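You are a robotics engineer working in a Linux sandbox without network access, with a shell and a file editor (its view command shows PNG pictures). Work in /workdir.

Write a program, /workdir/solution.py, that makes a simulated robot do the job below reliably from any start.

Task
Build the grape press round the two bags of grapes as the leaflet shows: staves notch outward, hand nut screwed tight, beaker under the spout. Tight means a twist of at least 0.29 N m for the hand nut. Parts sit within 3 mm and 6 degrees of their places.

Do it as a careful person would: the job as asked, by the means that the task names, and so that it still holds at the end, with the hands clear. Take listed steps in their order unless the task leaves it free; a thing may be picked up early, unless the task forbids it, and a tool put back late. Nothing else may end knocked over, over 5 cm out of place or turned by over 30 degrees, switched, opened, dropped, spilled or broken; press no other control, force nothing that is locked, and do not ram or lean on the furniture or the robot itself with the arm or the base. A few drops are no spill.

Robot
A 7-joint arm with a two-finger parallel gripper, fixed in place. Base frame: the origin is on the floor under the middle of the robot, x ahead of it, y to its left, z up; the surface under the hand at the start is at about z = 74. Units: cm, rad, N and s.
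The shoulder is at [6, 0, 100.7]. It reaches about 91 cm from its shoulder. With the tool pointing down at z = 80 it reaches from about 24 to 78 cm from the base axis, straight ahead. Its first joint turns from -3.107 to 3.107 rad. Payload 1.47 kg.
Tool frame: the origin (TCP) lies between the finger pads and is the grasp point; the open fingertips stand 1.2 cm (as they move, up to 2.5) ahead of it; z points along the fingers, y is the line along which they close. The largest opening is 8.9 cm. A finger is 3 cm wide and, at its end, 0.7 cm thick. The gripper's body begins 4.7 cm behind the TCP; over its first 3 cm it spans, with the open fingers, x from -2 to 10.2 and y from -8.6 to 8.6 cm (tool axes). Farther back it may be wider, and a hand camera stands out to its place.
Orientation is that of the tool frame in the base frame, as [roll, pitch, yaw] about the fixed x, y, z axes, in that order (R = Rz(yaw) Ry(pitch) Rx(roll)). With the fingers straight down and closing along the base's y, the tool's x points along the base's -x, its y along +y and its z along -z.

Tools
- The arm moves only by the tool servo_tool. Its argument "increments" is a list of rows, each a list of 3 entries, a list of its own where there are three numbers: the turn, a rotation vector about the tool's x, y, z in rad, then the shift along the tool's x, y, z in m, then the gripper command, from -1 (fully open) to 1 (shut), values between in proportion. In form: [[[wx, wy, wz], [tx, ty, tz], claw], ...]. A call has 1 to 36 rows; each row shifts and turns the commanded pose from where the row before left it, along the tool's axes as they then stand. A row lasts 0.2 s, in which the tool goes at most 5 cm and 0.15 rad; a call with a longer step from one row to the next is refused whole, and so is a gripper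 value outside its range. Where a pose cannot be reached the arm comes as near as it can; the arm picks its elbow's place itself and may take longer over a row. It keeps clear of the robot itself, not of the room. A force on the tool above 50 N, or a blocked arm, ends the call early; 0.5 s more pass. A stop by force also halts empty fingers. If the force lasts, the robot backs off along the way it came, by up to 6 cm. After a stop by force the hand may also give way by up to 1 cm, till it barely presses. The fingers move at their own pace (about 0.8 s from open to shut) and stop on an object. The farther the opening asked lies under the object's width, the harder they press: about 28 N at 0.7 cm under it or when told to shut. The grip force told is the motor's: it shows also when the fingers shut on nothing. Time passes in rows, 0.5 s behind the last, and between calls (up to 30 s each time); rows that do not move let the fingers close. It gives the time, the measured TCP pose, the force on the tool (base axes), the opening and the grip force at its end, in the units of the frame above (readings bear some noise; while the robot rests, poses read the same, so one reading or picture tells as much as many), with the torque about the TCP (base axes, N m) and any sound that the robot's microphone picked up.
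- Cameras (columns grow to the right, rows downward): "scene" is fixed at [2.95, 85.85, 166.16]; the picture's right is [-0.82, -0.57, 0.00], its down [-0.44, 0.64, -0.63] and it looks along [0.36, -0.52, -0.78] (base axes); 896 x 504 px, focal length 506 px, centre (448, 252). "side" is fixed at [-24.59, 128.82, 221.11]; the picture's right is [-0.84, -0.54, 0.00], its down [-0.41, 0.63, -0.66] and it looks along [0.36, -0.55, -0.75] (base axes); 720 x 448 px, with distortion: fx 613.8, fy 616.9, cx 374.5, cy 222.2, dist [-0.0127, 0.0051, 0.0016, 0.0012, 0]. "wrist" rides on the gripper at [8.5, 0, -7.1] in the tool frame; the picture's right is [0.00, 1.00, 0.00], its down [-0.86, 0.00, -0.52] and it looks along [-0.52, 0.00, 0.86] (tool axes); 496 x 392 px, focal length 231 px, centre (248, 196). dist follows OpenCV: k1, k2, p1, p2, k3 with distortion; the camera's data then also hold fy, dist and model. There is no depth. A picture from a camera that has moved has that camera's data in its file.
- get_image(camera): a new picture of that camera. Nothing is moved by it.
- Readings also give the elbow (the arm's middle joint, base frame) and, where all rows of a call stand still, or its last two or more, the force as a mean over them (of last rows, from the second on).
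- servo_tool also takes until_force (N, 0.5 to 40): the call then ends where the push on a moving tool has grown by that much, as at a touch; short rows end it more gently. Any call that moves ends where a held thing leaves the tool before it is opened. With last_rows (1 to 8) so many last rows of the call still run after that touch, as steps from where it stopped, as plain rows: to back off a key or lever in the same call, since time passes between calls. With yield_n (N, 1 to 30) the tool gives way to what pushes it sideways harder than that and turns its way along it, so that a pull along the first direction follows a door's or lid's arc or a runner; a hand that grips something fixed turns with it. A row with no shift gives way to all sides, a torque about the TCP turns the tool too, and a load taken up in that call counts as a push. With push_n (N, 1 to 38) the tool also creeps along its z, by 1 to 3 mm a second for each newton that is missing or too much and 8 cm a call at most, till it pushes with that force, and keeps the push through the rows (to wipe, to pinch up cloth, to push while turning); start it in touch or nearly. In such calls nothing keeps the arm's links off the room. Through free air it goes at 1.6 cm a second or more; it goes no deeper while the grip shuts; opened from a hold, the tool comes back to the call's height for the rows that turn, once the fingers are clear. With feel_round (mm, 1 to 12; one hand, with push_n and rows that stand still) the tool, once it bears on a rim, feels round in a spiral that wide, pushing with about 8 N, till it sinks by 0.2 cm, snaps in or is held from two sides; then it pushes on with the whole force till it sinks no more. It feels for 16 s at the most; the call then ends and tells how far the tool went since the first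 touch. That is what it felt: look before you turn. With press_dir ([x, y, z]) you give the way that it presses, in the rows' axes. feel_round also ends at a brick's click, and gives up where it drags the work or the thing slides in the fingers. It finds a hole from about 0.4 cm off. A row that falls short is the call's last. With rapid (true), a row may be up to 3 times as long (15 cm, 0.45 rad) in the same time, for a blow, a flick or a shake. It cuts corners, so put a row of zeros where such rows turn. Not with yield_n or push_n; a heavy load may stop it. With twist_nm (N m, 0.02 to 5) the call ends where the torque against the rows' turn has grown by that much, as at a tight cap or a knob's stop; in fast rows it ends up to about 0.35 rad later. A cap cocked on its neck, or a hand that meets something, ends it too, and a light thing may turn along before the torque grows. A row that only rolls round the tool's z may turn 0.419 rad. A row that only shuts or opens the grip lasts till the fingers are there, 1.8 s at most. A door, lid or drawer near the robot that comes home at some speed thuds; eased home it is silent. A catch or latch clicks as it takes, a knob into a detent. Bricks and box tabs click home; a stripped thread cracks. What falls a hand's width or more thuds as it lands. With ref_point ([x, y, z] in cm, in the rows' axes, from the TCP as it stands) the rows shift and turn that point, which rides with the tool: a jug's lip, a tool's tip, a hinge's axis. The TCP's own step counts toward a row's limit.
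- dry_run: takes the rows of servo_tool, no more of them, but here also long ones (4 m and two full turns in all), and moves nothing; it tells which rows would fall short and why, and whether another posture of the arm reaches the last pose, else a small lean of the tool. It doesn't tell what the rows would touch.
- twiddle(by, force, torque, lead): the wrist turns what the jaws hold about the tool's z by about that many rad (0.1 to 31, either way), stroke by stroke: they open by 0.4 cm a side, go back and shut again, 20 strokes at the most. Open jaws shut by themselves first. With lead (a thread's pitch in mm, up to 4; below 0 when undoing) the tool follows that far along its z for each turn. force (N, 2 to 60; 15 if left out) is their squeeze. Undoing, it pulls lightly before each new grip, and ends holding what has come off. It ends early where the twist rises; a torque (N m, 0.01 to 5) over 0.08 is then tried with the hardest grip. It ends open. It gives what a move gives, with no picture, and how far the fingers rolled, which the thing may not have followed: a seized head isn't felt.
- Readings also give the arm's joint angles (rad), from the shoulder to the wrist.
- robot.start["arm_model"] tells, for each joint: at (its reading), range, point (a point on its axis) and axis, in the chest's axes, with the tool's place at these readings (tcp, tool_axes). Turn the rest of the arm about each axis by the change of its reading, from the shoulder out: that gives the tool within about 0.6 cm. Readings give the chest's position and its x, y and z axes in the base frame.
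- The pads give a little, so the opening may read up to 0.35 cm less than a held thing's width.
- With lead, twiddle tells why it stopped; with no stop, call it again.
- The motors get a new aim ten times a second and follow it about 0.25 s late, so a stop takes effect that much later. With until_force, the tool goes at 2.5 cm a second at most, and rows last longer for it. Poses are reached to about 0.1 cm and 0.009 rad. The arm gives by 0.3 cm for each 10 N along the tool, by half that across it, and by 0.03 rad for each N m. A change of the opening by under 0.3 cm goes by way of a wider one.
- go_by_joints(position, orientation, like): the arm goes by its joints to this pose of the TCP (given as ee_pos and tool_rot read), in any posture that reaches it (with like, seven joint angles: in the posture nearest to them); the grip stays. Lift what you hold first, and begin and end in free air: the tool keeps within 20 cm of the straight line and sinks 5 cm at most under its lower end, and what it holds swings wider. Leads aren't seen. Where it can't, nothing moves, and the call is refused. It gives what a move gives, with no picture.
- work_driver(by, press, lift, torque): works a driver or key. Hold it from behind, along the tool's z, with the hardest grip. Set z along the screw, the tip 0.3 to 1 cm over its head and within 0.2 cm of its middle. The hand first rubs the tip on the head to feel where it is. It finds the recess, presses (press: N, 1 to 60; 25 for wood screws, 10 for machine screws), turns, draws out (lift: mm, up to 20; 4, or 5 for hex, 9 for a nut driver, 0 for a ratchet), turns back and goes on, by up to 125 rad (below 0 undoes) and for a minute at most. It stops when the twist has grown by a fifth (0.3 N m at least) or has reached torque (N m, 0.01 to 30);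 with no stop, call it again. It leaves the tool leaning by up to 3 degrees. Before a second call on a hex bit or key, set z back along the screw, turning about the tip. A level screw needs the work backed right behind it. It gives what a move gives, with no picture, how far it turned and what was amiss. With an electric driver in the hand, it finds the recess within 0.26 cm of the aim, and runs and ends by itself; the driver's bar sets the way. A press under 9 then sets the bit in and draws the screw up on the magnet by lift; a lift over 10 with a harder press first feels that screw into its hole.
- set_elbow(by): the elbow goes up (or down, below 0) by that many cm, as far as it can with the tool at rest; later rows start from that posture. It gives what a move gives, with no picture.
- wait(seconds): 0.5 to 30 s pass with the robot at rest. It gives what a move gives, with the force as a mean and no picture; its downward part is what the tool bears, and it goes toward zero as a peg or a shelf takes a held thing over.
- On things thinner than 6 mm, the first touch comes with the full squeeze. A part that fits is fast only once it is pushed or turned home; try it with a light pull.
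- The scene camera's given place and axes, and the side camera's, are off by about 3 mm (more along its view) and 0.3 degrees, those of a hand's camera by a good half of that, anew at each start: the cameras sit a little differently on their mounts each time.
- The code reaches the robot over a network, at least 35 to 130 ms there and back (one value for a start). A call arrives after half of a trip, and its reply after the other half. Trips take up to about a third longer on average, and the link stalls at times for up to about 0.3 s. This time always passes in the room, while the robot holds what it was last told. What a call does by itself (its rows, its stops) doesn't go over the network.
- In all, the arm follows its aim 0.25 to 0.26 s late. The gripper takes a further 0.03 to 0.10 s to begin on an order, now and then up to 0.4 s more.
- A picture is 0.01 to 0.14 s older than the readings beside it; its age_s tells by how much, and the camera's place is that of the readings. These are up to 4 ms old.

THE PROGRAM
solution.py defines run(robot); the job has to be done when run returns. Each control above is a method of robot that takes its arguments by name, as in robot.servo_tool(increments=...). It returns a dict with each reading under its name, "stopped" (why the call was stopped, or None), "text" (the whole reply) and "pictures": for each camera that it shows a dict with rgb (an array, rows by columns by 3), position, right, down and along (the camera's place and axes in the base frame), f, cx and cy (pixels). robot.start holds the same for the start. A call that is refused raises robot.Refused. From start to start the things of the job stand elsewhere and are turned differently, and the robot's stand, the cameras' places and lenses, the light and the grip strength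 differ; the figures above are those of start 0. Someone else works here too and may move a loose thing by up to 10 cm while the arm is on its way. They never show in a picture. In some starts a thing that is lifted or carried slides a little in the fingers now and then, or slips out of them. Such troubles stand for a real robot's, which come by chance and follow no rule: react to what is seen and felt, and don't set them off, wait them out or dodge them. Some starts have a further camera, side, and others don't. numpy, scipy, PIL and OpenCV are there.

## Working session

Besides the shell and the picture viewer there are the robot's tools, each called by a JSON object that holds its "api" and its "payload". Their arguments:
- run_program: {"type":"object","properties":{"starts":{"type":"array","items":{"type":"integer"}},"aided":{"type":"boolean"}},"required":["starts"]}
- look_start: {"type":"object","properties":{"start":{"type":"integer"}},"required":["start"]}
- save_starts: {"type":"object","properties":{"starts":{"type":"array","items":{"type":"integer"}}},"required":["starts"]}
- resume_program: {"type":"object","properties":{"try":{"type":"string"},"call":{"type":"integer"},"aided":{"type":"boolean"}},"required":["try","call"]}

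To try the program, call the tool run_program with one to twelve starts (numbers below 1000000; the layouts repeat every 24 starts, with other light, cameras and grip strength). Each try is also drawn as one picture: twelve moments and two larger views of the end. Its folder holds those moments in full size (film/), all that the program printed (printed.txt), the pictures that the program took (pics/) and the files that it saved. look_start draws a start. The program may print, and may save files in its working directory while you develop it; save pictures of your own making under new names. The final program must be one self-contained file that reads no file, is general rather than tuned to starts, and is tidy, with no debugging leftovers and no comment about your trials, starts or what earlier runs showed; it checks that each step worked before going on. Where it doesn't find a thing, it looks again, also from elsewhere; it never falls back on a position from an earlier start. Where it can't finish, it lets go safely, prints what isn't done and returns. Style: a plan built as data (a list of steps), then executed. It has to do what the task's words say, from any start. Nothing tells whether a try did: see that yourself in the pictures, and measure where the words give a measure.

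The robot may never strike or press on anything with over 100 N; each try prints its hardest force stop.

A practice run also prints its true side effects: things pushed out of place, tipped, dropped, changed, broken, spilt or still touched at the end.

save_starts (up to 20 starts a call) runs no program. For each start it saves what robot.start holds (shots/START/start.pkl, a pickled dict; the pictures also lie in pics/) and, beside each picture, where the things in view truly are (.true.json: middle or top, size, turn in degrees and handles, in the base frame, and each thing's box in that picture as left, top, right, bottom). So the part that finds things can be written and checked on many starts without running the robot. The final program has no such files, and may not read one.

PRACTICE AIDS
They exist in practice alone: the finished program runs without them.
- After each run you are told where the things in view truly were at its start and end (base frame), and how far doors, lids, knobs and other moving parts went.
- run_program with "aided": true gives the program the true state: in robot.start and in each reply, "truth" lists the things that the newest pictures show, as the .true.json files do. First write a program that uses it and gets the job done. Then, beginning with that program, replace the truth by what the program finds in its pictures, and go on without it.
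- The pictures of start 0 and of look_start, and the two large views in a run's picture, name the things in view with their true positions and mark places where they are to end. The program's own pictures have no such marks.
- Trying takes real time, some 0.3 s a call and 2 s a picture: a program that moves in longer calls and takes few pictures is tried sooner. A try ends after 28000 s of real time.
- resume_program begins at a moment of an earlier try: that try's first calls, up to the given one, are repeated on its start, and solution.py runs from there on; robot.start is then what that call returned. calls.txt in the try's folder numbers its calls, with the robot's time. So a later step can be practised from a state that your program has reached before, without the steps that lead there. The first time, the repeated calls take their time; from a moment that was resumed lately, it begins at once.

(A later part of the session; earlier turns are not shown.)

```bash
cd /workdir/dev/src; cat c_vision* d_search* dd_scene*
```

```text
# ---------------------------------------------------------------- laying models over pictures


def camera_pose(picture):
    pose = shift(*picture["position"])
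    axes = np.array([picture["right"], picture["down"], picture["along"]]).T
    pose[:3, :3] = Rotation.from_matrix(axes).as_matrix()
    return pose


class View:
    """A picture with its camera. `hand` is the gripper as it stands in that picture."""

    def __init__(self, picture, pose, hand=None):
        self.rgb, self.pose, self.hand = picture["rgb"], pose, hand
        self.focal = picture["f"]
        self.centre = np.array([picture["cx"], picture["cy"]]) - 0.5
        self.size = np.array(self.rgb.shape[1::-1])
        self.smooth = cv2.GaussianBlur(np.float32(self.rgb), (0, 0), 0.6)
        tone = 24 * np.sqrt(self.smooth + 16)
        self.slope_x = cv2.Scharr(tone, cv2.CV_32F, 1, 0, scale=1 / 32)
        self.slope_y = cv2.Scharr(tone, cv2.CV_32F, 0, 1, scale=1 / 32)
        self.free = np.zeros(self.rgb.shape[:2], np.uint8)
        self.free[3:-3, 3:-3] = 1
        self.edge_maps = {}
        if hand:
            covered = self.cover(hand)
            self.free[cv2.dilate(covered, np.ones((7, 7), np.uint8)) > 0] = 0

    @property
    def eye(self):
        return self.pose[:3, 3]

    def project(self, points):
        local = (points - self.eye) @ self.pose[:3, :3]
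        return self.centre + self.focal * local[..., :2] / np.maximum(local[..., 2:], 0.05)

    def on_plane(self, pixels, height):
        """Where the rays of some pixels meet a level plane."""
        pixels = np.atleast_2d(pixels)
        rays = np.c_[(pixels - self.centre) / self.focal, np.ones(len(pixels))] @ self.pose[:3, :3].T
        return self.eye + rays * (height - self.eye[2]) / np.minimum(rays[:, 2:], -0.01)

    def cells(self, pixels):
        """Row and column of pixels, kept inside the picture."""
        whole = np.clip(pixels + 0.5, 0, self.size - 1).astype(np.int32)
        return whole[..., 1], whole[..., 0]

    def shows(self, points):
        return self.free[self.cells(self.project(points))] > 0

    def cover(self, body):
        """The mask of the pixels that a body covers."""
        mask = np.zeros(self.rgb.shape[:2], np.uint8)
        for solid in body.shape.solids:
            corners = moved(body.pose, solid)
            if ((corners - self.eye) @ self.pose[:3, 2]).min() > 1:
                cv2.fillConvexPoly(mask, cv2.convexHull(np.int32(np.round(self.project(corners)))), 1)
        return mask

    def without(self, bodies):
        """The same view with some bodies blanked out."""
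        view = copy(self)
        view.ridges, view.free, view.edge_maps = self.ridges, self.free.copy(), {}
        for body in bodies:
            view.free[self.cover(body) > 0] = 0
        return view

    def visible(self, shape, pose, others=()):
        """The numbers of a shape's edge points that this view should show."""
        chosen = shape.seen_from(moved(inv(pose), self.eye))
        chosen = chosen[self.shows(moved(pose, shape.points[chosen]))]
        sight = unit(pose[:3, 3] - self.eye)
        for other in others:
            aside = norm(np.cross(sight, other.pose[:3, 3] - self.eye))
            if aside < shape.radius + other.shape.radius:
                back = inv(other.pose)
                points = moved(back @ pose, shape.points[chosen])
                chosen = chosen[~other.shape.hides(points, moved(back, self.eye), -0.08)]
        return chosen

    @cached_property
    def hues(self):
        """The logarithms of red and blue over green."""
        return np.log((self.smooth[..., ::2] + 8) / (self.smooth[..., 1:2] + 8))

    @cached_property
    def ridges(self):
        """For each of eight slants, how distinct (0 to 1) an edge of that slant is at each pixel."""
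        layers = []
        for slant in np.arange(8) * pi / 8:
            nx, ny = float(-np.sin(slant)), float(np.cos(slant))
            slope = self.slope_x * nx + self.slope_y * ny
            layers.append(np.sqrt(cv2.transform(slope * slope, np.ones((1, 3)))))
        ridges = []
        for k, across in enumerate(layers):
            step = 2.5 * np.array([-np.sin(k * pi / 8), np.cos(k * pi / 8)])
            sides = [cv2.warpAffine(across, np.c_[np.eye(2), side * step], tuple(self.size)) for side in (-1, 1)]
            rise = np.maximum(across - np.maximum((sides[0] + sides[1]) / 2, 2 * layers[k - 4]), 0)
            ridges.append(np.uint8(255 * rise ** 2 / (rise ** 2 + 5.0 ** 2)) * self.free)
        return np.array(ridges)

    def edge_map(self, blur):
        """The ridges, spread over some pixels. It is zero only where the picture shows nothing."""
        if blur not in self.edge_maps:
            layers = []
            for layer in self.ridges:
                best = np.maximum(layer, 1)
                for k in range(1, blur + 1):
                    layer = cv2.dilate(layer, cv2.getStructuringElement(k % 2, (3, 3)))
                    best = np.maximum(best, cv2.convertScaleAbs(layer, alpha=1 - (k / (blur + 0.7)) ** 2))
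                layers.append(best * self.free)
            self.edge_maps[blur] = np.array(layers)
        return self.edge_maps[blur]

    def find_edges(self, points, spans, reach):
        """Seeks an edge within `reach` pixels across each stretch of a model's edge.

        Gives where it is, its normal, how distinct it is (0 to 1) and the stretch's length.
        """
        pixels = self.project(points)
        along = self.project(points + spans / 2) - self.project(points - spans / 2)
        normals = unit(along) @ [[0, 1], [-1, 0]]
        offsets = np.arange(-reach - 2.5, reach + 2.6, 0.5)
        grid = np.float32(pixels[:, None] + offsets[:, None] * normals[:, None])
        sx, sy = (cv2.remap(s, grid, None, cv2.INTER_CUBIC) for s in (self.slope_x, self.slope_y))
        nx, ny = np.float32(normals.T[:, :, None, None])
        across, askew = norm(sx * nx + sy * ny, axis=2), norm(sx * ny - sy * nx, axis=2)
        peak, before, after = across[:, 5:-5], across[:, 4:-6], across[:, 6:-4]
        rise = peak - np.maximum(np.minimum(across[:, :-10], across[:, 10:]), 1.5 * askew[:, 5:-5])
        rise = np.maximum(rise, 0) * ((peak >= before) & (peak > after))
        quality = rise ** 2 / (rise ** 2 + 4.0 ** 2)
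        merit = rise / (rise + 12) * np.exp(-0.5 * (offsets[5:-5] / (0.8 * reach)) ** 2)
        best = np.arange(len(points)), merit.argmax(axis=1)
        bend = np.maximum(2 * peak[best] - before[best] - after[best], 1e-6)
        offset = offsets[5:-5][best[1]] + np.clip(0.25 * (after[best] - before[best]) / bend, -0.25, 0.25)
        return pixels + offset[:, None] * normals, normals, quality[best], norm(along, axis=1)

    def misfit(self, points, found, normals):
        """How far points lie from their edges in pixels, and its slope as each point moves."""
        local = (points - self.eye) @ self.pose[:3, :3]
        depth = np.maximum(local[:, 2:], 0.05)
        slope = np.c_[normals, -np.sum(normals * local[:, :2] / depth, axis=1)] * self.focal / depth
        return np.sum((self.project(points) - found) * normals, axis=1), slope @ self.pose[:3, :3].T


def slopes_in(frame, points, slope):
    """The slopes of a misfit as its points are shifted and turned along a frame's axes."""
    local = slope @ frame[:3, :3]
    return np.c_[local, np.cross(moved(inv(frame), points), local)]


def match_edges(view, shape, pose, chosen, reach):
    points = shape.points[chosen]
    found, normals, quality, length = view.find_edges(
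        moved(pose, points), shape.spans[chosen] @ pose[:3, :3].T, reach)
    return points, found, normals, quality, np.minimum(length / 4, 1)


def fit(shape, pose, views, reaches=(5, 3, 2, 1.5), others=(), leeway=(1, 1, 1, 0.3, 0.3, 0.3),
        frame=None):
    """Moves a pose till the shape's edges lie on those of the pictures.

    `leeway` tells how far the pose may be off, along and about the axes of `frame`.
    """
    frame = shift(*pose[:3, 3]) if frame is None else frame
    first, in_frame, stiffness = frame, inv(frame) @ pose, np.diag(1 / np.square(leeway))
    for reach in reaches:
        chosen = [(view, view.visible(shape, pose, others)) for view in views]
        matches = [(view, *match_edges(view, shape, pose, c, reach)) for view, c in chosen if len(c)]
        for spread in (0.6 * reach, 0.4 * reach, 0.3 * reach):
            normal, pull = stiffness.copy(), stiffness @ unscrew(inv(first) @ frame)
            for view, points, found, normals, quality, share in matches:
                points = moved(pose, points)
                error, slope = view.misfit(points, found, normals)
                rows = slopes_in(frame, points, slope)
                weight = quality * share / (1 + (error / spread) ** 2) ** 2 / (0.5 * reach) ** 2
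                normal += rows.T @ (rows * weight[:, None])
                pull += rows.T @ (weight * error)
            frame = frame @ screw(-np.linalg.solve(normal, pull))
            pose = frame @ in_frame
    return pose


def support(shape, pose, views, others=()):
    """The share of the shape's visible edges that the pictures bear out, all slants counting alike."""
    borne, total = 0.0, 1.0
    for view in views:
        chosen = view.visible(shape, pose, others)
        if len(chosen):
            points, found, normals, quality, share = match_edges(view, shape, pose, chosen, 2)
            error = view.misfit(moved(pose, points), found, normals)[0]
            blur = np.hypot(0.9, 0.06 * view.focal / norm(pose[:3, 3] - view.eye))
            good = share * quality * np.exp(-0.5 * (error / blur) ** 2)
            borne += abs(np.linalg.det(normals.T * good @ normals)) ** 0.5
            total += abs(np.linalg.det(normals.T * share @ normals)) ** 0.5
    return borne / total


# ---------------------------------------------------------------- searching pictures for a shape

SIGHTS = np.array([[np.cos(up) * np.cos(a), np.cos(up) * np.sin(a), np.sin(up)]
                   for up in np.radians(np.arange(-80, 81, 20))
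                   for a in np.linspace(0, 2 * pi, round(4 + 14 * np.cos(up)), endpoint=False) + 0.1])


@cache
def sketches(shape):
    """For each line of sight, both ends of some short stretches of the edges that show."""
    table = []
    for sight in SIGHTS:
        seen = shape.seen_from(shape.middle + 35 * sight)
        seen = seen if len(seen) else np.arange(len(shape.points))
        run = np.cumsum(norm(np.cross(shape.spans[seen], sight), axis=1))
        seen = seen[np.searchsorted(run, (np.arange(48) + 0.5) / 48 * run[-1])]
        table.append(np.vstack([shape.points[seen], shape.points[seen] + 0.2 * unit(shape.spans[seen])]))
    return np.float32(table).swapaxes(1, 2).copy()


def likeness(shape, poses, views, blur):
    """A quick score for many poses: how well edges within `blur` pixels match their sketches."""
    score, count = np.zeros(len(poses)), np.zeros(len(poses))
    middles = poses[:, :3, :3] @ shape.middle + poses[:, :3, 3]
    for view in views:
        shown = np.flatnonzero(view.shows(middles) & (norm(middles - view.eye, axis=1) < 0.26 * view.focal))
        for first in range(0, len(shown), 4000):
            some = shown[first:first + 4000]
            local = np.float32(inv(view.pose) @ poses[some])
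            sight = np.einsum("ni,nij->nj", view.eye - middles[some], poses[some, :3, :3])
            ends = local[:, :3, :3] @ sketches(shape)[(sight @ SIGHTS.T).argmax(axis=1)] + local[:, :3, 3:]
            u, v = (ends[:, k] / ends[:, 2] * view.focal + float(view.centre[k] + 0.5) for k in (0, 1))
            slant = np.int32(np.arctan2(v[:, 48:] - v[:, :48], u[:, 48:] - u[:, :48]) * (8 / pi) + 8.5) & 7
            found = view.edge_map(blur)[slant, np.int32(np.clip(v[:, :48], 0, view.size[1] - 1)),
                                        np.int32(np.clip(u[:, :48], 0, view.size[0] - 1))]
            score[some] += found.sum(axis=1) / 255
            count[some] += np.count_nonzero(found, axis=1)
    return score / (count + 12)


def scatter(spots, rests, yaws):
    """All poses made of a spot, a way to rest and a turn about the upright."""
    stances = np.array([turn(z=yaw) @ rest for rest in rests for yaw in yaws])
    poses = np.tile(stances, (len(spots), 1, 1))
    poses[:, :3, 3] += np.repeat(spots, len(stances), axis=0)
    return poses


def leaders(shape, poses, scores, count, spacing):
    """The best poses that differ from each other."""
    order = np.argsort(-scores)[:3000]
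    marks = poses[order, :3, :3] @ np.array([shape.low, shape.high]).T + poses[order, :3, 3:]
    marks, chosen = marks.reshape(-1, 6), []
    while len(order) and len(chosen) < count:
        chosen.append(order[0])
        far = norm(marks - marks[0], axis=1) > spacing
        order, marks = order[far], marks[far]
    return poses[chosen]


def search(shape, poses, views, count=6, blur=5, stray=(0.5, 0.5, 0.4, 0.1, 0.1, 0.1)):
    """Picks the likeliest of some rough poses and betters each by trying others around it."""
    random = np.random.default_rng(0)
    poses = leaders(shape, poses, likeness(shape, poses, views, blur), 6 * count, 2.5)
    for size, blur in ((1, blur), (0.7, 3), (0.45, 2), (0.3, 2)):
        six = random.normal(size=(len(poses), 70, 6)) * stray * size
        six[:, 0] = 0
        tries = np.repeat(poses[:, None], 70, axis=1)
        spins = Rotation.from_rotvec(six[..., 3:].reshape(-1, 3)).as_matrix().reshape(-1, 70, 3, 3)
        turned = spins @ tries[..., :3, :3]
        tries[..., :3, 3] += six[..., :3] + (tries[..., :3, :3] - turned) @ shape.middle
        tries[..., :3, :3] = turned
        scores = likeness(shape, tries.reshape(-1, 4, 4), views, blur).reshape(-1, 70)
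        poses = tries[np.arange(len(poses)), scores.argmax(axis=1)]
    return leaders(shape, poses, scores.max(axis=1), count, 2.0)


def lattice(middle, half, step, heights=(TABLE,)):
    steps = np.arange(-half, half + step / 2, step)
    return np.array([(middle[0] + x, middle[1] + y, z) for x, y, z in product(steps, steps, heights)])


def red_patch(view):
    """Where the largest red patch lies at the height of the press's bowl, and its area in cm2."""
    red, green, blue = np.moveaxis(view.smooth, 2, 0)
    mask = np.uint8((red > 1.9 * green + 10) & (red > 1.6 * blue) & (green < 1.4 * blue + 12)) * view.free
    mask = cv2.morphologyEx(mask, cv2.MORPH_CLOSE, np.ones((7, 7), np.uint8))
    count, _, stats, middles = cv2.connectedComponentsWithStats(mask)
    if count < 2:
        return None, 0
    largest = 1 + stats[1:, 4].argmax()
    place = view.on_plane(middles[largest], TABLE + 7.5)[0]
    return place, stats[largest, 4] * (norm(place - view.eye) / view.focal) ** 2


def calibrate(shape, pose, views):
    """Fits a standing shape's pose together with how the hand camera sits on its mount."""
    stiffness = 1 / np.square([1, 1, 0.01, 3e-4, 3e-4, 0.3] + [0.2] * 3 + [0.004] * 3)
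    total = np.zeros(12)
    for reach in (4, 3, 3, 2, 2, 1.5, 1.5, 1, 1, 1):
        normal, pull = np.diag(stiffness), stiffness * total
        for view in views:
            points, found, normals, quality, share = match_edges(view, shape, pose, view.visible(shape, pose), reach)
            points = moved(pose, points)
            error, slope = view.misfit(points, found, normals)
            rows = np.c_[slopes_in(pose, points, slope), -slopes_in(view.pose, points, slope)]
            weight = quality * share / (1 + (2 * error / reach) ** 2)
            normal += rows.T @ (rows * weight[:, None])
            pull += rows.T @ (weight * error)
        step = -np.linalg.solve(normal, pull)
        total += step
        pose = pose @ screw(step[:6])
        for view in views:
            view.pose = view.pose @ screw(step[6:])
    return pose


# ---------------------------------------------------------------- what stands where

STANDING = (1, 1, 0.005, 3e-4, 3e-4, 0.3)
CREDIBLE = 0.36


class Part(Body):
    """A part of the press. It is `doubted` while it may have moved since it was last looked at."""

    def __init__(self, kind, pose):
        super().__init__(kind.shape, pose)
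        self.kind, self.doubted, self.tight, self.gripped = kind, False, False, None


def tint(kind, poses, views):
    """For many poses, the share of the part that would have its colour in the pictures."""
    points = (poses[:, :3, :3] @ kind.shape.core[:12].T).swapaxes(1, 2) + poses[:, None, :3, 3]
    good, count = np.zeros(len(poses)), np.zeros(len(poses))
    for view in views:
        cells = view.cells(view.project(points))
        fits = norm((view.hues - np.float32(kind.hue[:2])) / np.float32(kind.hue[2:]), axis=2) < 1
        good += (fits * view.free)[cells].sum(axis=1)
        count += view.free[cells].sum(axis=1)
    return good / (count + 1)


class Scene:
    """The press, the things around it and the parts, as last seen, and where the hand had no luck."""

    def __init__(self, press):
        self.press = press
        self.fixtures = {PRESS: Body(PRESS, press)}
        self.parts, self.shunned = [], []

    def bodies(self, *left_out):
        return [body for body in (*self.fixtures.values(), *self.parts) if body not in left_out]

    def room(self, points):
        """How far points are from the walls and the table."""
        x, y, z = np.moveaxis(moved(inv(self.press), points), -1, 0)
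        return np.minimum(np.minimum(SIDE_WALL - x, BACK_WALL - y), z)

    def clearance(self, body, others, enough=1.0):
        return gap(body, others, min(enough, self.room(moved(body.pose, body.shape.corners)).min()))

    def ground(self, points):
        """The height of the table or the board under each point."""
        probes = np.c_[points[:, :2], np.full(len(points), TABLE + BOARD / 2)]
        on_board = [body.shape.distance(moved(inv(body.pose), probes)) < 0 for body in self.fixtures.values()]
        return TABLE + BOARD * np.any(on_board, axis=0)

    def spots(self, step=1.0):
        """Places all over the bench where a part could lie."""
        spots = moved(self.press, list(product(np.arange(-56, SIDE_WALL, step),
                                               np.arange(BENCH_FRONT - 1, 30, step), [0])))
        spots[:, 2] = self.ground(spots)
        return spots

    def in_sight(self, part, eye):
        """Which of some points in a part nothing hides from an eye."""
        points = moved(part.pose, part.shape.core[:30])
        hidden = [body.shape.hides(moved(inv(body.pose), points), moved(inv(body.pose), eye), 0)
                  for body in self.bodies(part)]
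        return points[~np.any(hidden, axis=0)]

    def stirred(self, part, views):
        """Whether the views show a part's place well, and the part seems to have moved."""
        others = self.bodies(part)
        views = [view for view in views
                 if norm(view.eye - part.middle) < 40 and view.shows(self.in_sight(part, view.eye)).sum() > 20]
        if not views:
            return False
        trust = self.trust(part.kind, part.pose, views, others)
        if trust > 0.45:
            return False
        pose, better = self.settle(part.kind, part.pose, views, others)
        return better < 0.22 or (better > 1.5 * trust and np.dot(apart(pose, part.pose), [1, 2]) > 0.3)

    def find_fixture(self, shape, side, views, reach=15):
        """Seeks the rack, the tray or the leaflet on its side of the press."""
        yaws = bearing(self.press[:, 0]) + np.arange(-0.7, 0.71, 0.05)
        poses = scatter(lattice(moved(self.press, [*side, 0]), reach, 1), [np.eye(4)], yaws)
        others = [self.fixtures[PRESS]]
        poses = [fit(shape, pose, views, others=others, leeway=STANDING)
                 for pose in search(shape, poses, views, 4, stray=(0.4, 0.4, 0, 0, 0, 0.03))]
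        scores = [support(shape, pose, views, others) for pose in poses]
        if max(scores) > 0.35:
            self.fixtures[shape] = Body(shape, poses[np.argmax(scores)])

    def trust(self, kind, pose, views, others):
        """How well edges and colour bear a part out."""
        return support(kind.shape, pose, views, others) * min(1, 0.3 + 1.4 * tint(kind, pose[None], views)[0])

    def settle(self, kind, pose, views, others, reaches=(4, 3, 2, 1.5)):
        """Fits a part's pose, flat on the ground if the pictures allow it. Gives it with its trust."""
        pose = fit(kind.shape, pose, views, reaches, others)
        trust = self.trust(kind, pose, views, others)
        flat = pose[:3, :3] @ kind.nearest_down(pose)
        middle = moved(pose, kind.shape.middle)
        laid = shift(*middle) @ turn(*np.cross(flat, [0, 0, -1])) @ shift(*-middle) @ pose
        drop = self.ground(moved(pose, kind.shape.core[:40])).max() - Body(kind.shape, laid).lowest
        if flat[2] < -0.975 and abs(drop) < 0.5:
            laid = fit(kind.shape, shift(z=drop) @ laid, views, (2, 1.5), others, STANDING)
            laid_trust = self.trust(kind, laid, views, others)
            if laid_trust > 0.93 * trust:
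                return laid, laid_trust
        return pose, trust

    def examine(self, part, views):
        """Fits a part's pose anew, and makes sure that it is not just a lookalike. Gives its trust."""
        kind, others = part.kind, self.bodies(part)
        pose, trust = self.settle(kind, part.pose, views, others, (6, 4, 3, 2, 1.5))
        rivals = [self.settle(kind, rival, views, others) for rival in kind.lookalikes(pose)]
        part.pose, trust = max([(pose, 1.08 * trust), *rivals], key=lambda pair: pair[1])
        return trust

    def plausible(self, part, others):
        """Whether a part rests on something and goes through nothing."""
        return abs(self.clearance(part, others)) < 0.5

    def candidates(self, kind, spots, views, others, fallen):
        """The parts of a kind that the views seem to show at some spots, each with its trust."""
        rests = kind.rests[:1]
        if fallen:
            tips = [np.eye(4)] + [turn(*axis, 0) for axis in circle(0.35, 6)]
            rests = [kind.resting(-(tip @ rest)[2, :3]) for rest in kind.rests for tip in tips]
        poses, scores = [], []
        for rest in rests:
            count = 24 * (1 + (kind is HOOP))
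            yaws = np.arange(count // (kind.folds if rest[2, 2] > 0.999 else 1)) * 2 * pi / count
            likely = spots if kind is HOOP else spots[tint(kind, scatter(spots, [rest], [0]), views) > 0.2]
            tries = scatter(likely, [rest], yaws)
            score = likeness(kind.shape, tries, views, 4)
            best = np.argsort(-score)[:1500]
            poses.append(tries[best])
            scores.append(score[best] * np.minimum(1, 0.3 + 1.2 * tint(kind, tries[best], views)))
        if not sum(map(len, poses)):
            return []
        poses = leaders(kind.shape, np.vstack(poses), np.hstack(scores), 60, 2)
        found = [self.settle(kind, pose, views, others, (3, 2, 1.5)) for pose in search(kind.shape, poses, views, 10, 4)]
        return [(trust * (1 if pose[2, 2] > 0.7 else 0.85), Part(kind, pose)) for pose, trust in found]

    def find_parts(self, wanted, spots, views):
        """Seeks parts of the wanted kinds, upright ones first, and adds them. Gives those found."""
        wanted, found, seen = list(wanted), [], []
        for fallen, least in ((False, 0.52), (True, CREDIBLE)):
            blanks = [Body(BOWL, self.press), self.fixtures[LEAFLET], *self.parts]
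            blanked = [view.without(blanks) for view in views]
            for kind in dict.fromkeys(wanted):
                seen += self.candidates(kind, spots, blanked, self.bodies(), fallen)
            for trust, part in sorted(seen, key=lambda pair: -pair[0]):
                if trust > least and part.kind in wanted and self.plausible(part, self.bodies()) and all(
                        norm(part.middle - other.middle) > 0.8 for other in self.parts):
                    wanted.remove(part.kind)
                    found.append(part)
                    self.parts.append(part)
        return found

    def pockets(self):
        """The poses of staves that stand in the rack."""
        return [self.fixtures[RACK].pose @ shift(x, y, BOARD) for x in (9.3, 3.1, -3.1, -9.3) for y in (-3.1, 3.1)]

    def find_staves(self, views, count):
        """Adds up to so many staves that stand in the rack. Gives those found."""
        staves = [Part(STAVE, pose) for pose in self.pockets()]
        staves = [stave for stave in staves if gap(stave, self.parts) > 0.3]
        trusts = [max(self.trust(STAVE, stave.pose @ turn(z=side), views, self.bodies()) for side in (0, pi))
                  for stave in staves]
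        found = [staves[k] for k in np.argsort(trusts)[::-1][:count] if trusts[k] > 0.26]
        self.parts += found
        return found
```

```bash
cd /workdir/dev/src; cat e_arm* f_plan*
```

```text
# ---------------------------------------------------------------- the arm

class Trouble(Exception):
    """A step did not work out."""


class Arm:
    """The robot's readings, its kinematics and its plain moves."""

    def __init__(self, robot):
        self.robot = robot
        model = robot.start["arm_model"]
        chest = shift(*robot.start["chest position"])
        chest[:3, :3] = np.transpose(robot.start["chest axes"])
        self.rest, self.limits = np.array(model["at"]), np.array(model["range"])
        self.pivots = moved(chest, model["point"])
        self.axes = unit(np.array(model["axis"]) @ chest[:3, :3].T)
        self.rest_pose = shift(*moved(chest, model["tcp"]))
        self.rest_pose[:3, :3] = Rotation.from_matrix(
            chest[:3, :3] @ np.transpose(model["tool_axes"])).as_matrix()
        self.shoulder = self.pivots[1]
        self.note(robot.start)
        self.aim = self.before = self.pose
        self.widest = max(self.opening, 8.8)
        self.claw = -1.0

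    def note(self, reply):
        self.pose = shift(*reply["ee_pos"])
        self.pose[:3, :3] = Rotation.from_euler("xyz", reply["tool_rot"]).as_matrix()
        self.joints = np.array(reply["joint angles"])
        self.opening, self.force = reply["opening"], np.array(reply["ft_force"])
        self.reply = reply
        return reply

    def hand(self, pose=None, opening=None):
        opening = self.opening if opening is None else opening
        return Body(hand_shape(round(opening, 1)), self.pose if pose is None else pose)

    def forward(self, joints):
        """The tool poses for rows of joint angles, with each joint's pivot and axis."""
        chain, pivots, axes = np.tile(np.eye(4), (len(joints), 1, 1)), [], []
        for pivot, axis, angles in zip(self.pivots, self.axes, (joints - self.rest).T):
            pivots.append(chain[:, :3, :3] @ pivot + chain[:, :3, 3])
            axes.append(chain[:, :3, :3] @ axis)
            link = np.tile(np.eye(4), (len(joints), 1, 1))
            link[:, :3, :3] = Rotation.from_rotvec(np.outer(angles, axis)).as_matrix()
            link[:, :3, 3] = pivot - link[:, :3, :3] @ pivot
            chain = chain @ link
        return chain @ self.rest_pose, np.stack(pivots, axis=1), np.stack(axes, axis=1)

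    def solve(self, poses):
        """The joint angles of tool poses with the elbow up, and which poses are in easy reach."""
        poses = np.reshape(poses, (-1, 4, 4))
        joints = np.tile([0, 0.2, 0, 1.9, 0, 1.0, 0], (len(poses), 1))
        joints[:, 0] = bearing((poses[:, :3, 3] - 25 * poses[:, :3, 2] - self.shoulder).T)
        joints[:, 6] = wrap(joints[:, 0] - bearing(poses[:, :3, 1].T) - pi / 2)
        busy = np.arange(len(poses))
        for _ in range(16):
            reached, pivots, axes = self.forward(joints[busy])
            twist = Rotation.from_matrix(poses[busy, :3, :3] @ reached[:, :3, :3].swapaxes(1, 2))
            error = np.c_[(poses[busy, :3, 3] - reached[:, :3, 3]) / 30, twist.as_rotvec()]
            rows = np.dstack([np.cross(axes, reached[:, None, :3, 3] - pivots) / 30, axes])
            rows[:, 2] = 0
            step = np.linalg.solve(rows @ rows.swapaxes(1, 2) + 1e-3 * np.eye(7), rows @ error[..., None])[..., 0]
            joints[busy] += step / np.maximum(1, np.abs(step).max(axis=1, keepdims=True) / 0.5)
            busy = busy[np.abs(error).max(axis=1) > 1e-3]
            if not len(busy):
                break
        joints = wrap(joints - [0, 0, 0, 1.5, 0, 0, 0]) + [0, 0, 0, 1.5, 0, 0, 0]
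        spare = np.array([0.1, 0.1, 0.1, 0.02, 0.1, 0.1, 0.06])
        easy = ((joints > self.limits[:, 0] + spare) & (joints < self.limits[:, 1] - spare)).all(axis=1)
        easy &= (joints[:, 3] > 0.62) & (joints[:, 5] > 0.15) & (np.abs(joints[:, 4]) < 1.9)
        easy[busy] = False
        return joints, easy

    def stretch(self, poses):
        """About how far the wrist is from the shoulder, and how far the last joint is turned."""
        flange = poses[..., :3, 3] - 24.7 * poses[..., :3, 2] - self.shoulder
        x, y, z = np.moveaxis(np.einsum("...i,...ij->...j", flange, poses[..., :3, :3]), -1, 0)
        return np.hypot(np.hypot(x, y) - 7.6, z), np.abs(np.arctan2(y, x))

    def links(self, joints):
        """Balls along the forearm and the wrist."""
        elbow, wrist, flange = self.forward(joints[None])[1][0, [3, 4, 6]]
        return [Body(BALL, shift(*point)) for point in (*np.linspace(elbow, wrist, 6), (wrist + flange) / 2)]

    def call(self, tool, **arguments):
        """Runs one of the robot's controls. Gives why it was stopped, if it was."""
        self.before = self.pose
        try:
            return self.note(getattr(self.robot, tool)(**arguments))["stopped"]
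        except self.robot.Refused as refusal:
            raise Trouble(f"the robot refused: {refusal}") from refusal

    def jump(self, pose):
        """Goes to a pose by the joints."""
        stopped = self.call("go_by_joints", position=pose[:3, 3].tolist(), like=self.solve(pose)[0][0].tolist(),
                            orientation=Rotation.from_matrix(pose[:3, :3]).as_euler("xyz").tolist())
        self.aim = self.pose if stopped else pose
        return stopped

    def glide(self, pose, step=2.0, **options):
        """Goes straight to a pose in steps of that many cm."""
        six = unscrew(inv(self.aim) @ pose)
        count = min(36, int(max(norm(six[:3]) / step, norm(six[3:]) / min(0.12, 0.1 * step))) + 1)
        rows = [[(six[3:] / count).tolist(),
                 (six[:3] @ turn(*six[3:] * i / count)[:3, :3] / count / 100).tolist(), self.claw]
                for i in range(count)]
        stopped = self.call("servo_tool", increments=rows, **options)
        if stopped:
            gone, scale = unscrew(inv(self.aim) @ self.pose), np.repeat([1, 100], 3)
            pose = self.aim @ screw(six * np.clip(gone * scale @ six / (six * scale @ six + 1e-9), 0, 1))
        self.aim = pose if apart(self.pose, pose)[0] < 0.6 else self.pose
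        return stopped

    def grip(self, opening):
        self.claw = float(np.clip(1 - 2 * opening / self.widest, -1, 1))
        return self.call("servo_tool", increments=[[[0, 0, 0], [0, 0, 0], self.claw]] * 3)


# ---------------------------------------------------------------- choosing grips and routes

CRUISE = TABLE + 8.5
LIFT = ((0, 0, 4),)


def waypoints(way, step=1.5):
    """Points along a way that ends at the origin, from its end outward."""
    corners = np.array([*way, (0, 0, 0)], float)[::-1]
    return np.vstack([np.linspace(a, b, int(norm(b - a) / step) + 1, endpoint=False)
                      for a, b in zip(corners, corners[1:])] + [corners[-1]])


def way_out(way):
    """The way of the empty hand from a part that it has put down: first straight up."""
    return [*(offset for offset in way if offset[2] > 4), *LIFT]


def escape(scene, part, fixed):
    """The way to lift a part: straight up or, from under something fixed, first aside."""
    least = min(gap(part, fixed), 0) - 0.15

    def free(way, margin):
        above = [np.add(way[0], (0, 0, z)) for z in range(0, 14, 2)]
        return (all(gap(part.shifted(offset), fixed) > least for offset in waypoints(way, 0.7))
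                and all(gap(part.shifted(offset), fixed) > margin for offset in above))

    outward = bearing(part.middle - scene.press[:3, 3])
    asides = [circle(reach, 1, outward + swing)[0] for reach in (2, 4, 6, 9) for swing in (0, 0.8, -0.8, 1.6, -1.6, pi)]
    ways = (((*aside, 4), (*aside, 0.3)) for aside in asides)
    return LIFT if free(LIFT, least) else next((way for way in ways if free(way, 0.8)), LIFT)


class Holds:
    """What it costs to hold a part at one pose, for each of its twins and grips.

    The hand has to be free along the `way`. To pick the part up it also comes in along its fingers.
    A part that is `held` at some width has one grip only, and that may be a closer fit.
    """

    def __init__(self, arm, scene, part, pose, way, picking=True, held=None):
        self.arm, self.scene, self.picking, self.margin = arm, scene, picking, -0.08 if held else 0.1
        self.body, self.others, self.way = Body(part.shape, pose), scene.bodies(part), np.array(way, float)
        self.offsets = np.unique(np.vstack([waypoints(way), waypoints(way_out(way))])[:, ::-1], axis=0)[:, ::-1]
        self.grips, self.widths, self.grip_cost = part.kind.grips
        self.touchy = self.others if held else [self.body, *self.others]
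        if held:
            self.grips, self.widths, self.grip_cost = inv(part.pose)[None], np.array([held]), np.zeros(1)
        self.poses = pose @ part.kind.twins
        tools = self.poses[:, None] @ self.grips
        reach, roll = arm.stretch(tools)
        lean = np.arccos(np.clip(-tools[..., 2, 2], -1, 1))
        self.cost = (0.5 * lean + lean ** 2 + 2 * np.abs(tools[..., 2, 1]) + 0.03 * roll ** 2
                     + 0.15 * np.maximum(reach - 60, 0) + 2 * np.maximum(roll - 2.6, 0))
        for tool in scene.shunned:
            self.cost += 1.5 * np.exp(-np.sum(((tools - tool) * [2, 2, 2, 0.5]) ** 2, axis=(2, 3)))
        self.cost[(reach > 65) | (lean > 1.35)] = np.inf
        for width in set(self.widths):
            some = np.isfinite(self.cost) & (self.widths == width)
            heights = tools[some][:, 2, :3] @ arm.hand(opening=width).shape.corners.T
            floor = min(self.body.lowest, TABLE + BOARD)
            self.cost[some] += np.where(heights.min(axis=1) + tools[some][:, 2, 3] > floor + self.margin - 0.1, 0, np.inf)
        self.least = self.cost.min(axis=0)
        self.openings = np.zeros(self.cost.shape)

    def clearance(self, tool, opening, stations):
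        """The least room that the hand has at some stations. Less is needed below than beside it."""
        if self.scene.clearance(self.arm.hand(tool, opening), self.touchy, 0.1) < self.margin - 0.05:
            return -1
        least = 0.3
        for station in stations:
            if least > self.margin:
                least = self.scene.clearance(self.arm.hand(shift(z=0.2) @ station, opening), self.others, least)
        return least

    def check(self, grip):
        """Looks closely at a grip's cheapest twin and corrects its cost. Tells if that was done before."""
        at = self.cost[:, grip].argmin(), grip
        if self.openings[at]:
            return True
        tool, width = self.poses[at[0]] @ self.grips[grip], self.widths[grip]
        along = [shift(*offset) @ tool for offset in self.offsets]
        inward = [tool @ shift(z=-back) for back in (0, 1.5, 3, 4.5)] if self.picking else []
        self.openings[at] = width + 0.3
        least = self.clearance(tool, width + 0.3, along + [shift(z=z) @ along[-1] for z in (2.5, 5)])
        if least > self.margin and self.picking:
            for spare in (1.6, 1.0, 0.6):
                self.openings[at] = min(width + spare, self.arm.widest)
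                room = self.clearance(tool, self.openings[at], inward + [shift(z=z) @ inward[-1] for z in (2.5, 5)])
                if room > 0.15:
                    break
                self.cost[at] += 0.3
            least = min(least, room)
        if least > self.margin and self.in_reach([tool, along[-1], *inward[-1:]]):
            self.cost[at] += 4 * (0.3 - least) - 0.1
        else:
            self.cost[at] = np.inf
        self.least[grip] = self.cost[:, grip].min()
        return False

    def in_reach(self, tools):
        joints, easy = self.arm.solve(tools)
        return easy.all() and all(self.scene.clearance(ball, self.others) > 0.9 for ball in self.arm.links(joints[0]))

    def hold(self, grip):
        """The tool pose, the part's pose and the fingers' opening for a checked grip."""
        twin = self.cost[:, grip].argmin()
        return self.poses[twin] @ self.grips[grip], self.poses[twin], self.openings[twin, grip]


def shared_grip(start, end):
    """The number of the cheapest grip that serves at both poses, if there is one."""
    while True:
        costs = start.grip_cost + start.least + end.least
        grip = costs.argmin()
        if np.isinf(costs[grip]):
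            return None
        if end.check(grip) and start.check(grip):
            return grip


def free_spots(arm, scene, part, near):
    """Some roomy, level places near a point where a part may be put down."""
    spots, others = scene.spots(2), scene.bodies(part)
    x, y, _ = moved(inv(scene.press), spots).T
    radius = norm(part.shape.corners - part.shape.middle, axis=1).max()
    room = np.min([y - BENCH_FRONT - 3, SIDE_WALL - 10 - x, x + 42, np.hypot(x - 13, y) - 5], axis=0)
    for body in others:
        points = moved(body.pose, body.shape.frame)
        points = points[isinstance(body, Part) | (points[:, 2] > TABLE + BOARD + 0.3), :2]
        if len(points):
            room = np.minimum(room, KDTree(points).query(spots[:, :2])[0])
        room[body.shape.distance(moved(inv(body.pose), spots + [0, 0, 1.5])) < 0] = 0
    even = np.all([scene.ground(spots + [*aside, 0]) == spots[:, 2] for aside in circle(radius + 1.5, 12)], axis=0)
    costs = (0.04 * norm(spots - near, axis=1) + 0.5 * np.maximum(radius + 7 - room, 0)
             + 0.3 * np.maximum(np.abs(norm((spots - arm.shoulder)[:, :2], axis=1) - 48) - 10, 0))
    order = np.argsort(costs)
    spots, chosen = spots[order[(even & (room > radius + 1))[order]]], []
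    while len(spots) and len(chosen) < 3:
        chosen.append(spots[0])
        spots = spots[norm(spots - spots[0], axis=1) > 8]
    return chosen


def parking(arm, scene, part, near, rests):
    """Poses near a point in which a part may be put down, each with its way. Staves may go into the rack."""
    if part.kind is STAVE:
        for pocket in sorted(scene.pockets(), key=lambda pose: norm(pose[:3, 3] - near)):
            if gap(Body(part.shape, pocket), [other for other in scene.parts if other is not part]) > 0.5:
                for side in (0, pi):
                    yield pocket @ turn(z=side), ((0, 0, 5), (0, 0, 2.7))
    for rest, spot, yaw in product(rests, free_spots(arm, scene, part, near), np.arange(8) * pi / 4):
        if yaw < 2 * pi / part.kind.folds or abs(rest[2, 2]) < 0.999:
            yield shift(*spot) @ turn(z=yaw) @ rest, ((0, 0, 5), (0, 0, 3))


def tumbles(kind, pose):
    """Ways to set a part down so that it falls the rest of the way, from nearly at rest to as it is."""
    return [kind.resting(share * kind.nearest_down(pose) - pose[2, :3]) for share in (2.5, 1, 0.4, 0)]


def stopover(arm, scene, part, start, end):
    """The first of the places where a part must be gripped anew on its way, and the grip that takes it there."""
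    stops = [start, end] + [Holds(arm, scene, part, *place)
                            for place in parking(arm, scene, part, part.middle, part.kind.rests)]
    links, checked, changed = np.zeros((len(stops), len(stops))), {}, range(len(stops))
    while True:
        least = np.array([stop.least for stop in stops])
        for k in changed:
            links[k] = links[:, k] = 5 + (start.grip_cost + least[k] + least).min(axis=1)
        costs, onward = dijkstra(links, indices=1, return_predecessors=True)
        if np.isinf(costs[0]):
            return None
        changed = [0]
        while changed[-1] != 1:
            changed.append(onward[changed[-1]])
        legs = [leg for leg in zip(changed, changed[1:]) if leg not in checked]
        if not legs:
            return stops[changed[1]], shared_grip(start, stops[changed[1]])
        for a, b in legs:
            checked[a, b] = shared_grip(stops[a], stops[b])


def elsewhere(arm, scene, part, start, held=None):
    """The first free place to which some grip takes a part, and that grip."""
    pose = arm.pose @ part.pose if held else part.pose
    for place in parking(arm, scene, part, pose[:3, 3], part.kind.rests + tumbles(part.kind, pose)):
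        there = Holds(arm, scene, part, *place, False, held)
        grip = shared_grip(start or there, there)
        if grip is not None:
            return there, grip
    return None


def route(arm, scene, goal, load):
    """Poses that lead the hand and its load to a goal by the joints, no higher than need be."""
    others = scene.bodies()

    def bodies(pose):
        return [arm.hand(pose)] + [Body(part.shape, pose @ part.pose) for part in load]

    def raised(pose, height):
        rise = height - min(body.lowest for body in bodies(pose))
        if rise < 0.5:
            return []
        inward = unit((arm.shoulder - pose[:3, 3]) * [1, 1, 0])
        tries = np.array([shift(*(inward * pull + [0, 0, rise])) @ pose for pull in (0, 2, 4, 7, 10, 14, 18, -5, -10)])
        return list(tries[arm.solve(tries)[1]][:1])

    def clearance(joints):
        return min(scene.clearance(body, others, 2) for body in bodies(arm.forward(joints[None])[0][0]) + arm.links(joints))

    def clear(stops):
        ends = arm.forward(stops[[0, -1]])[0]
        floor = min(CRUISE, *(body.lowest for pose in ends for body in bodies(pose))) - 0.6
        for a, b in zip(stops, stops[1:]):
            path = np.linspace(a, b, int(np.abs(b - a) @ [25, 25, 15, 20, 12, 12, 4]) + 3)[1:]
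            for joints, pose in zip(path, arm.forward(path)[0]):
                away = min(np.dot(apart(pose, end), [1, 8]) for end in ends)
                if clearance(joints) < min(1.8, 0.2 * away - 0.2) or min(b.lowest for b in bodies(pose)) < floor:
                    return False
        return True

    for height in CRUISE + np.array([0, 4, 8, 12, 15, 19, 24, 30]):
        poses = raised(arm.pose, height) + raised(goal, height) + [goal]
        joints, easy = arm.solve(poses)
        if easy.all() and clear(np.vstack([arm.joints, joints])):
            return poses
    return None


def viewpoints(arm, mount, target, distance, side, slant):
    """Tool poses that show a target from about that side and slant, the best first."""
    wish = np.array([-np.sin(slant) * np.cos(side), -np.sin(slant) * np.sin(side), -np.cos(slant)])
    outward = bearing(target - arm.shoulder)
    poses, costs = [], []
    for roll, lean, swing, ahead, far in product(np.arange(16) * pi / 8, (-0.25, 0, 0.25, 0.5, 0.75),
                                                 (-0.3, 0, 0.3), (0.45, 0.2), (1, 1.3)):
        pose = turn(z=outward) @ turn(swing, -lean, 0) @ turn(z=roll) @ DOWN
        sight = pose[:3, :3] @ [-np.sin(ahead), 0, np.cos(ahead)]
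        poses.append(shift(*(target - sight * distance * far - pose[:3, :3] @ mount[:3, 3])) @ pose)
        costs.append(3 * norm(sight - wish) + 0.6 * np.hypot(lean, swing) + 2 * far)
    joints, easy = arm.solve(poses)
    order = np.argsort(costs + 0.05 * np.abs(joints - arm.joints).max(axis=1))
    return np.array(poses)[order[easy[order]]]
```

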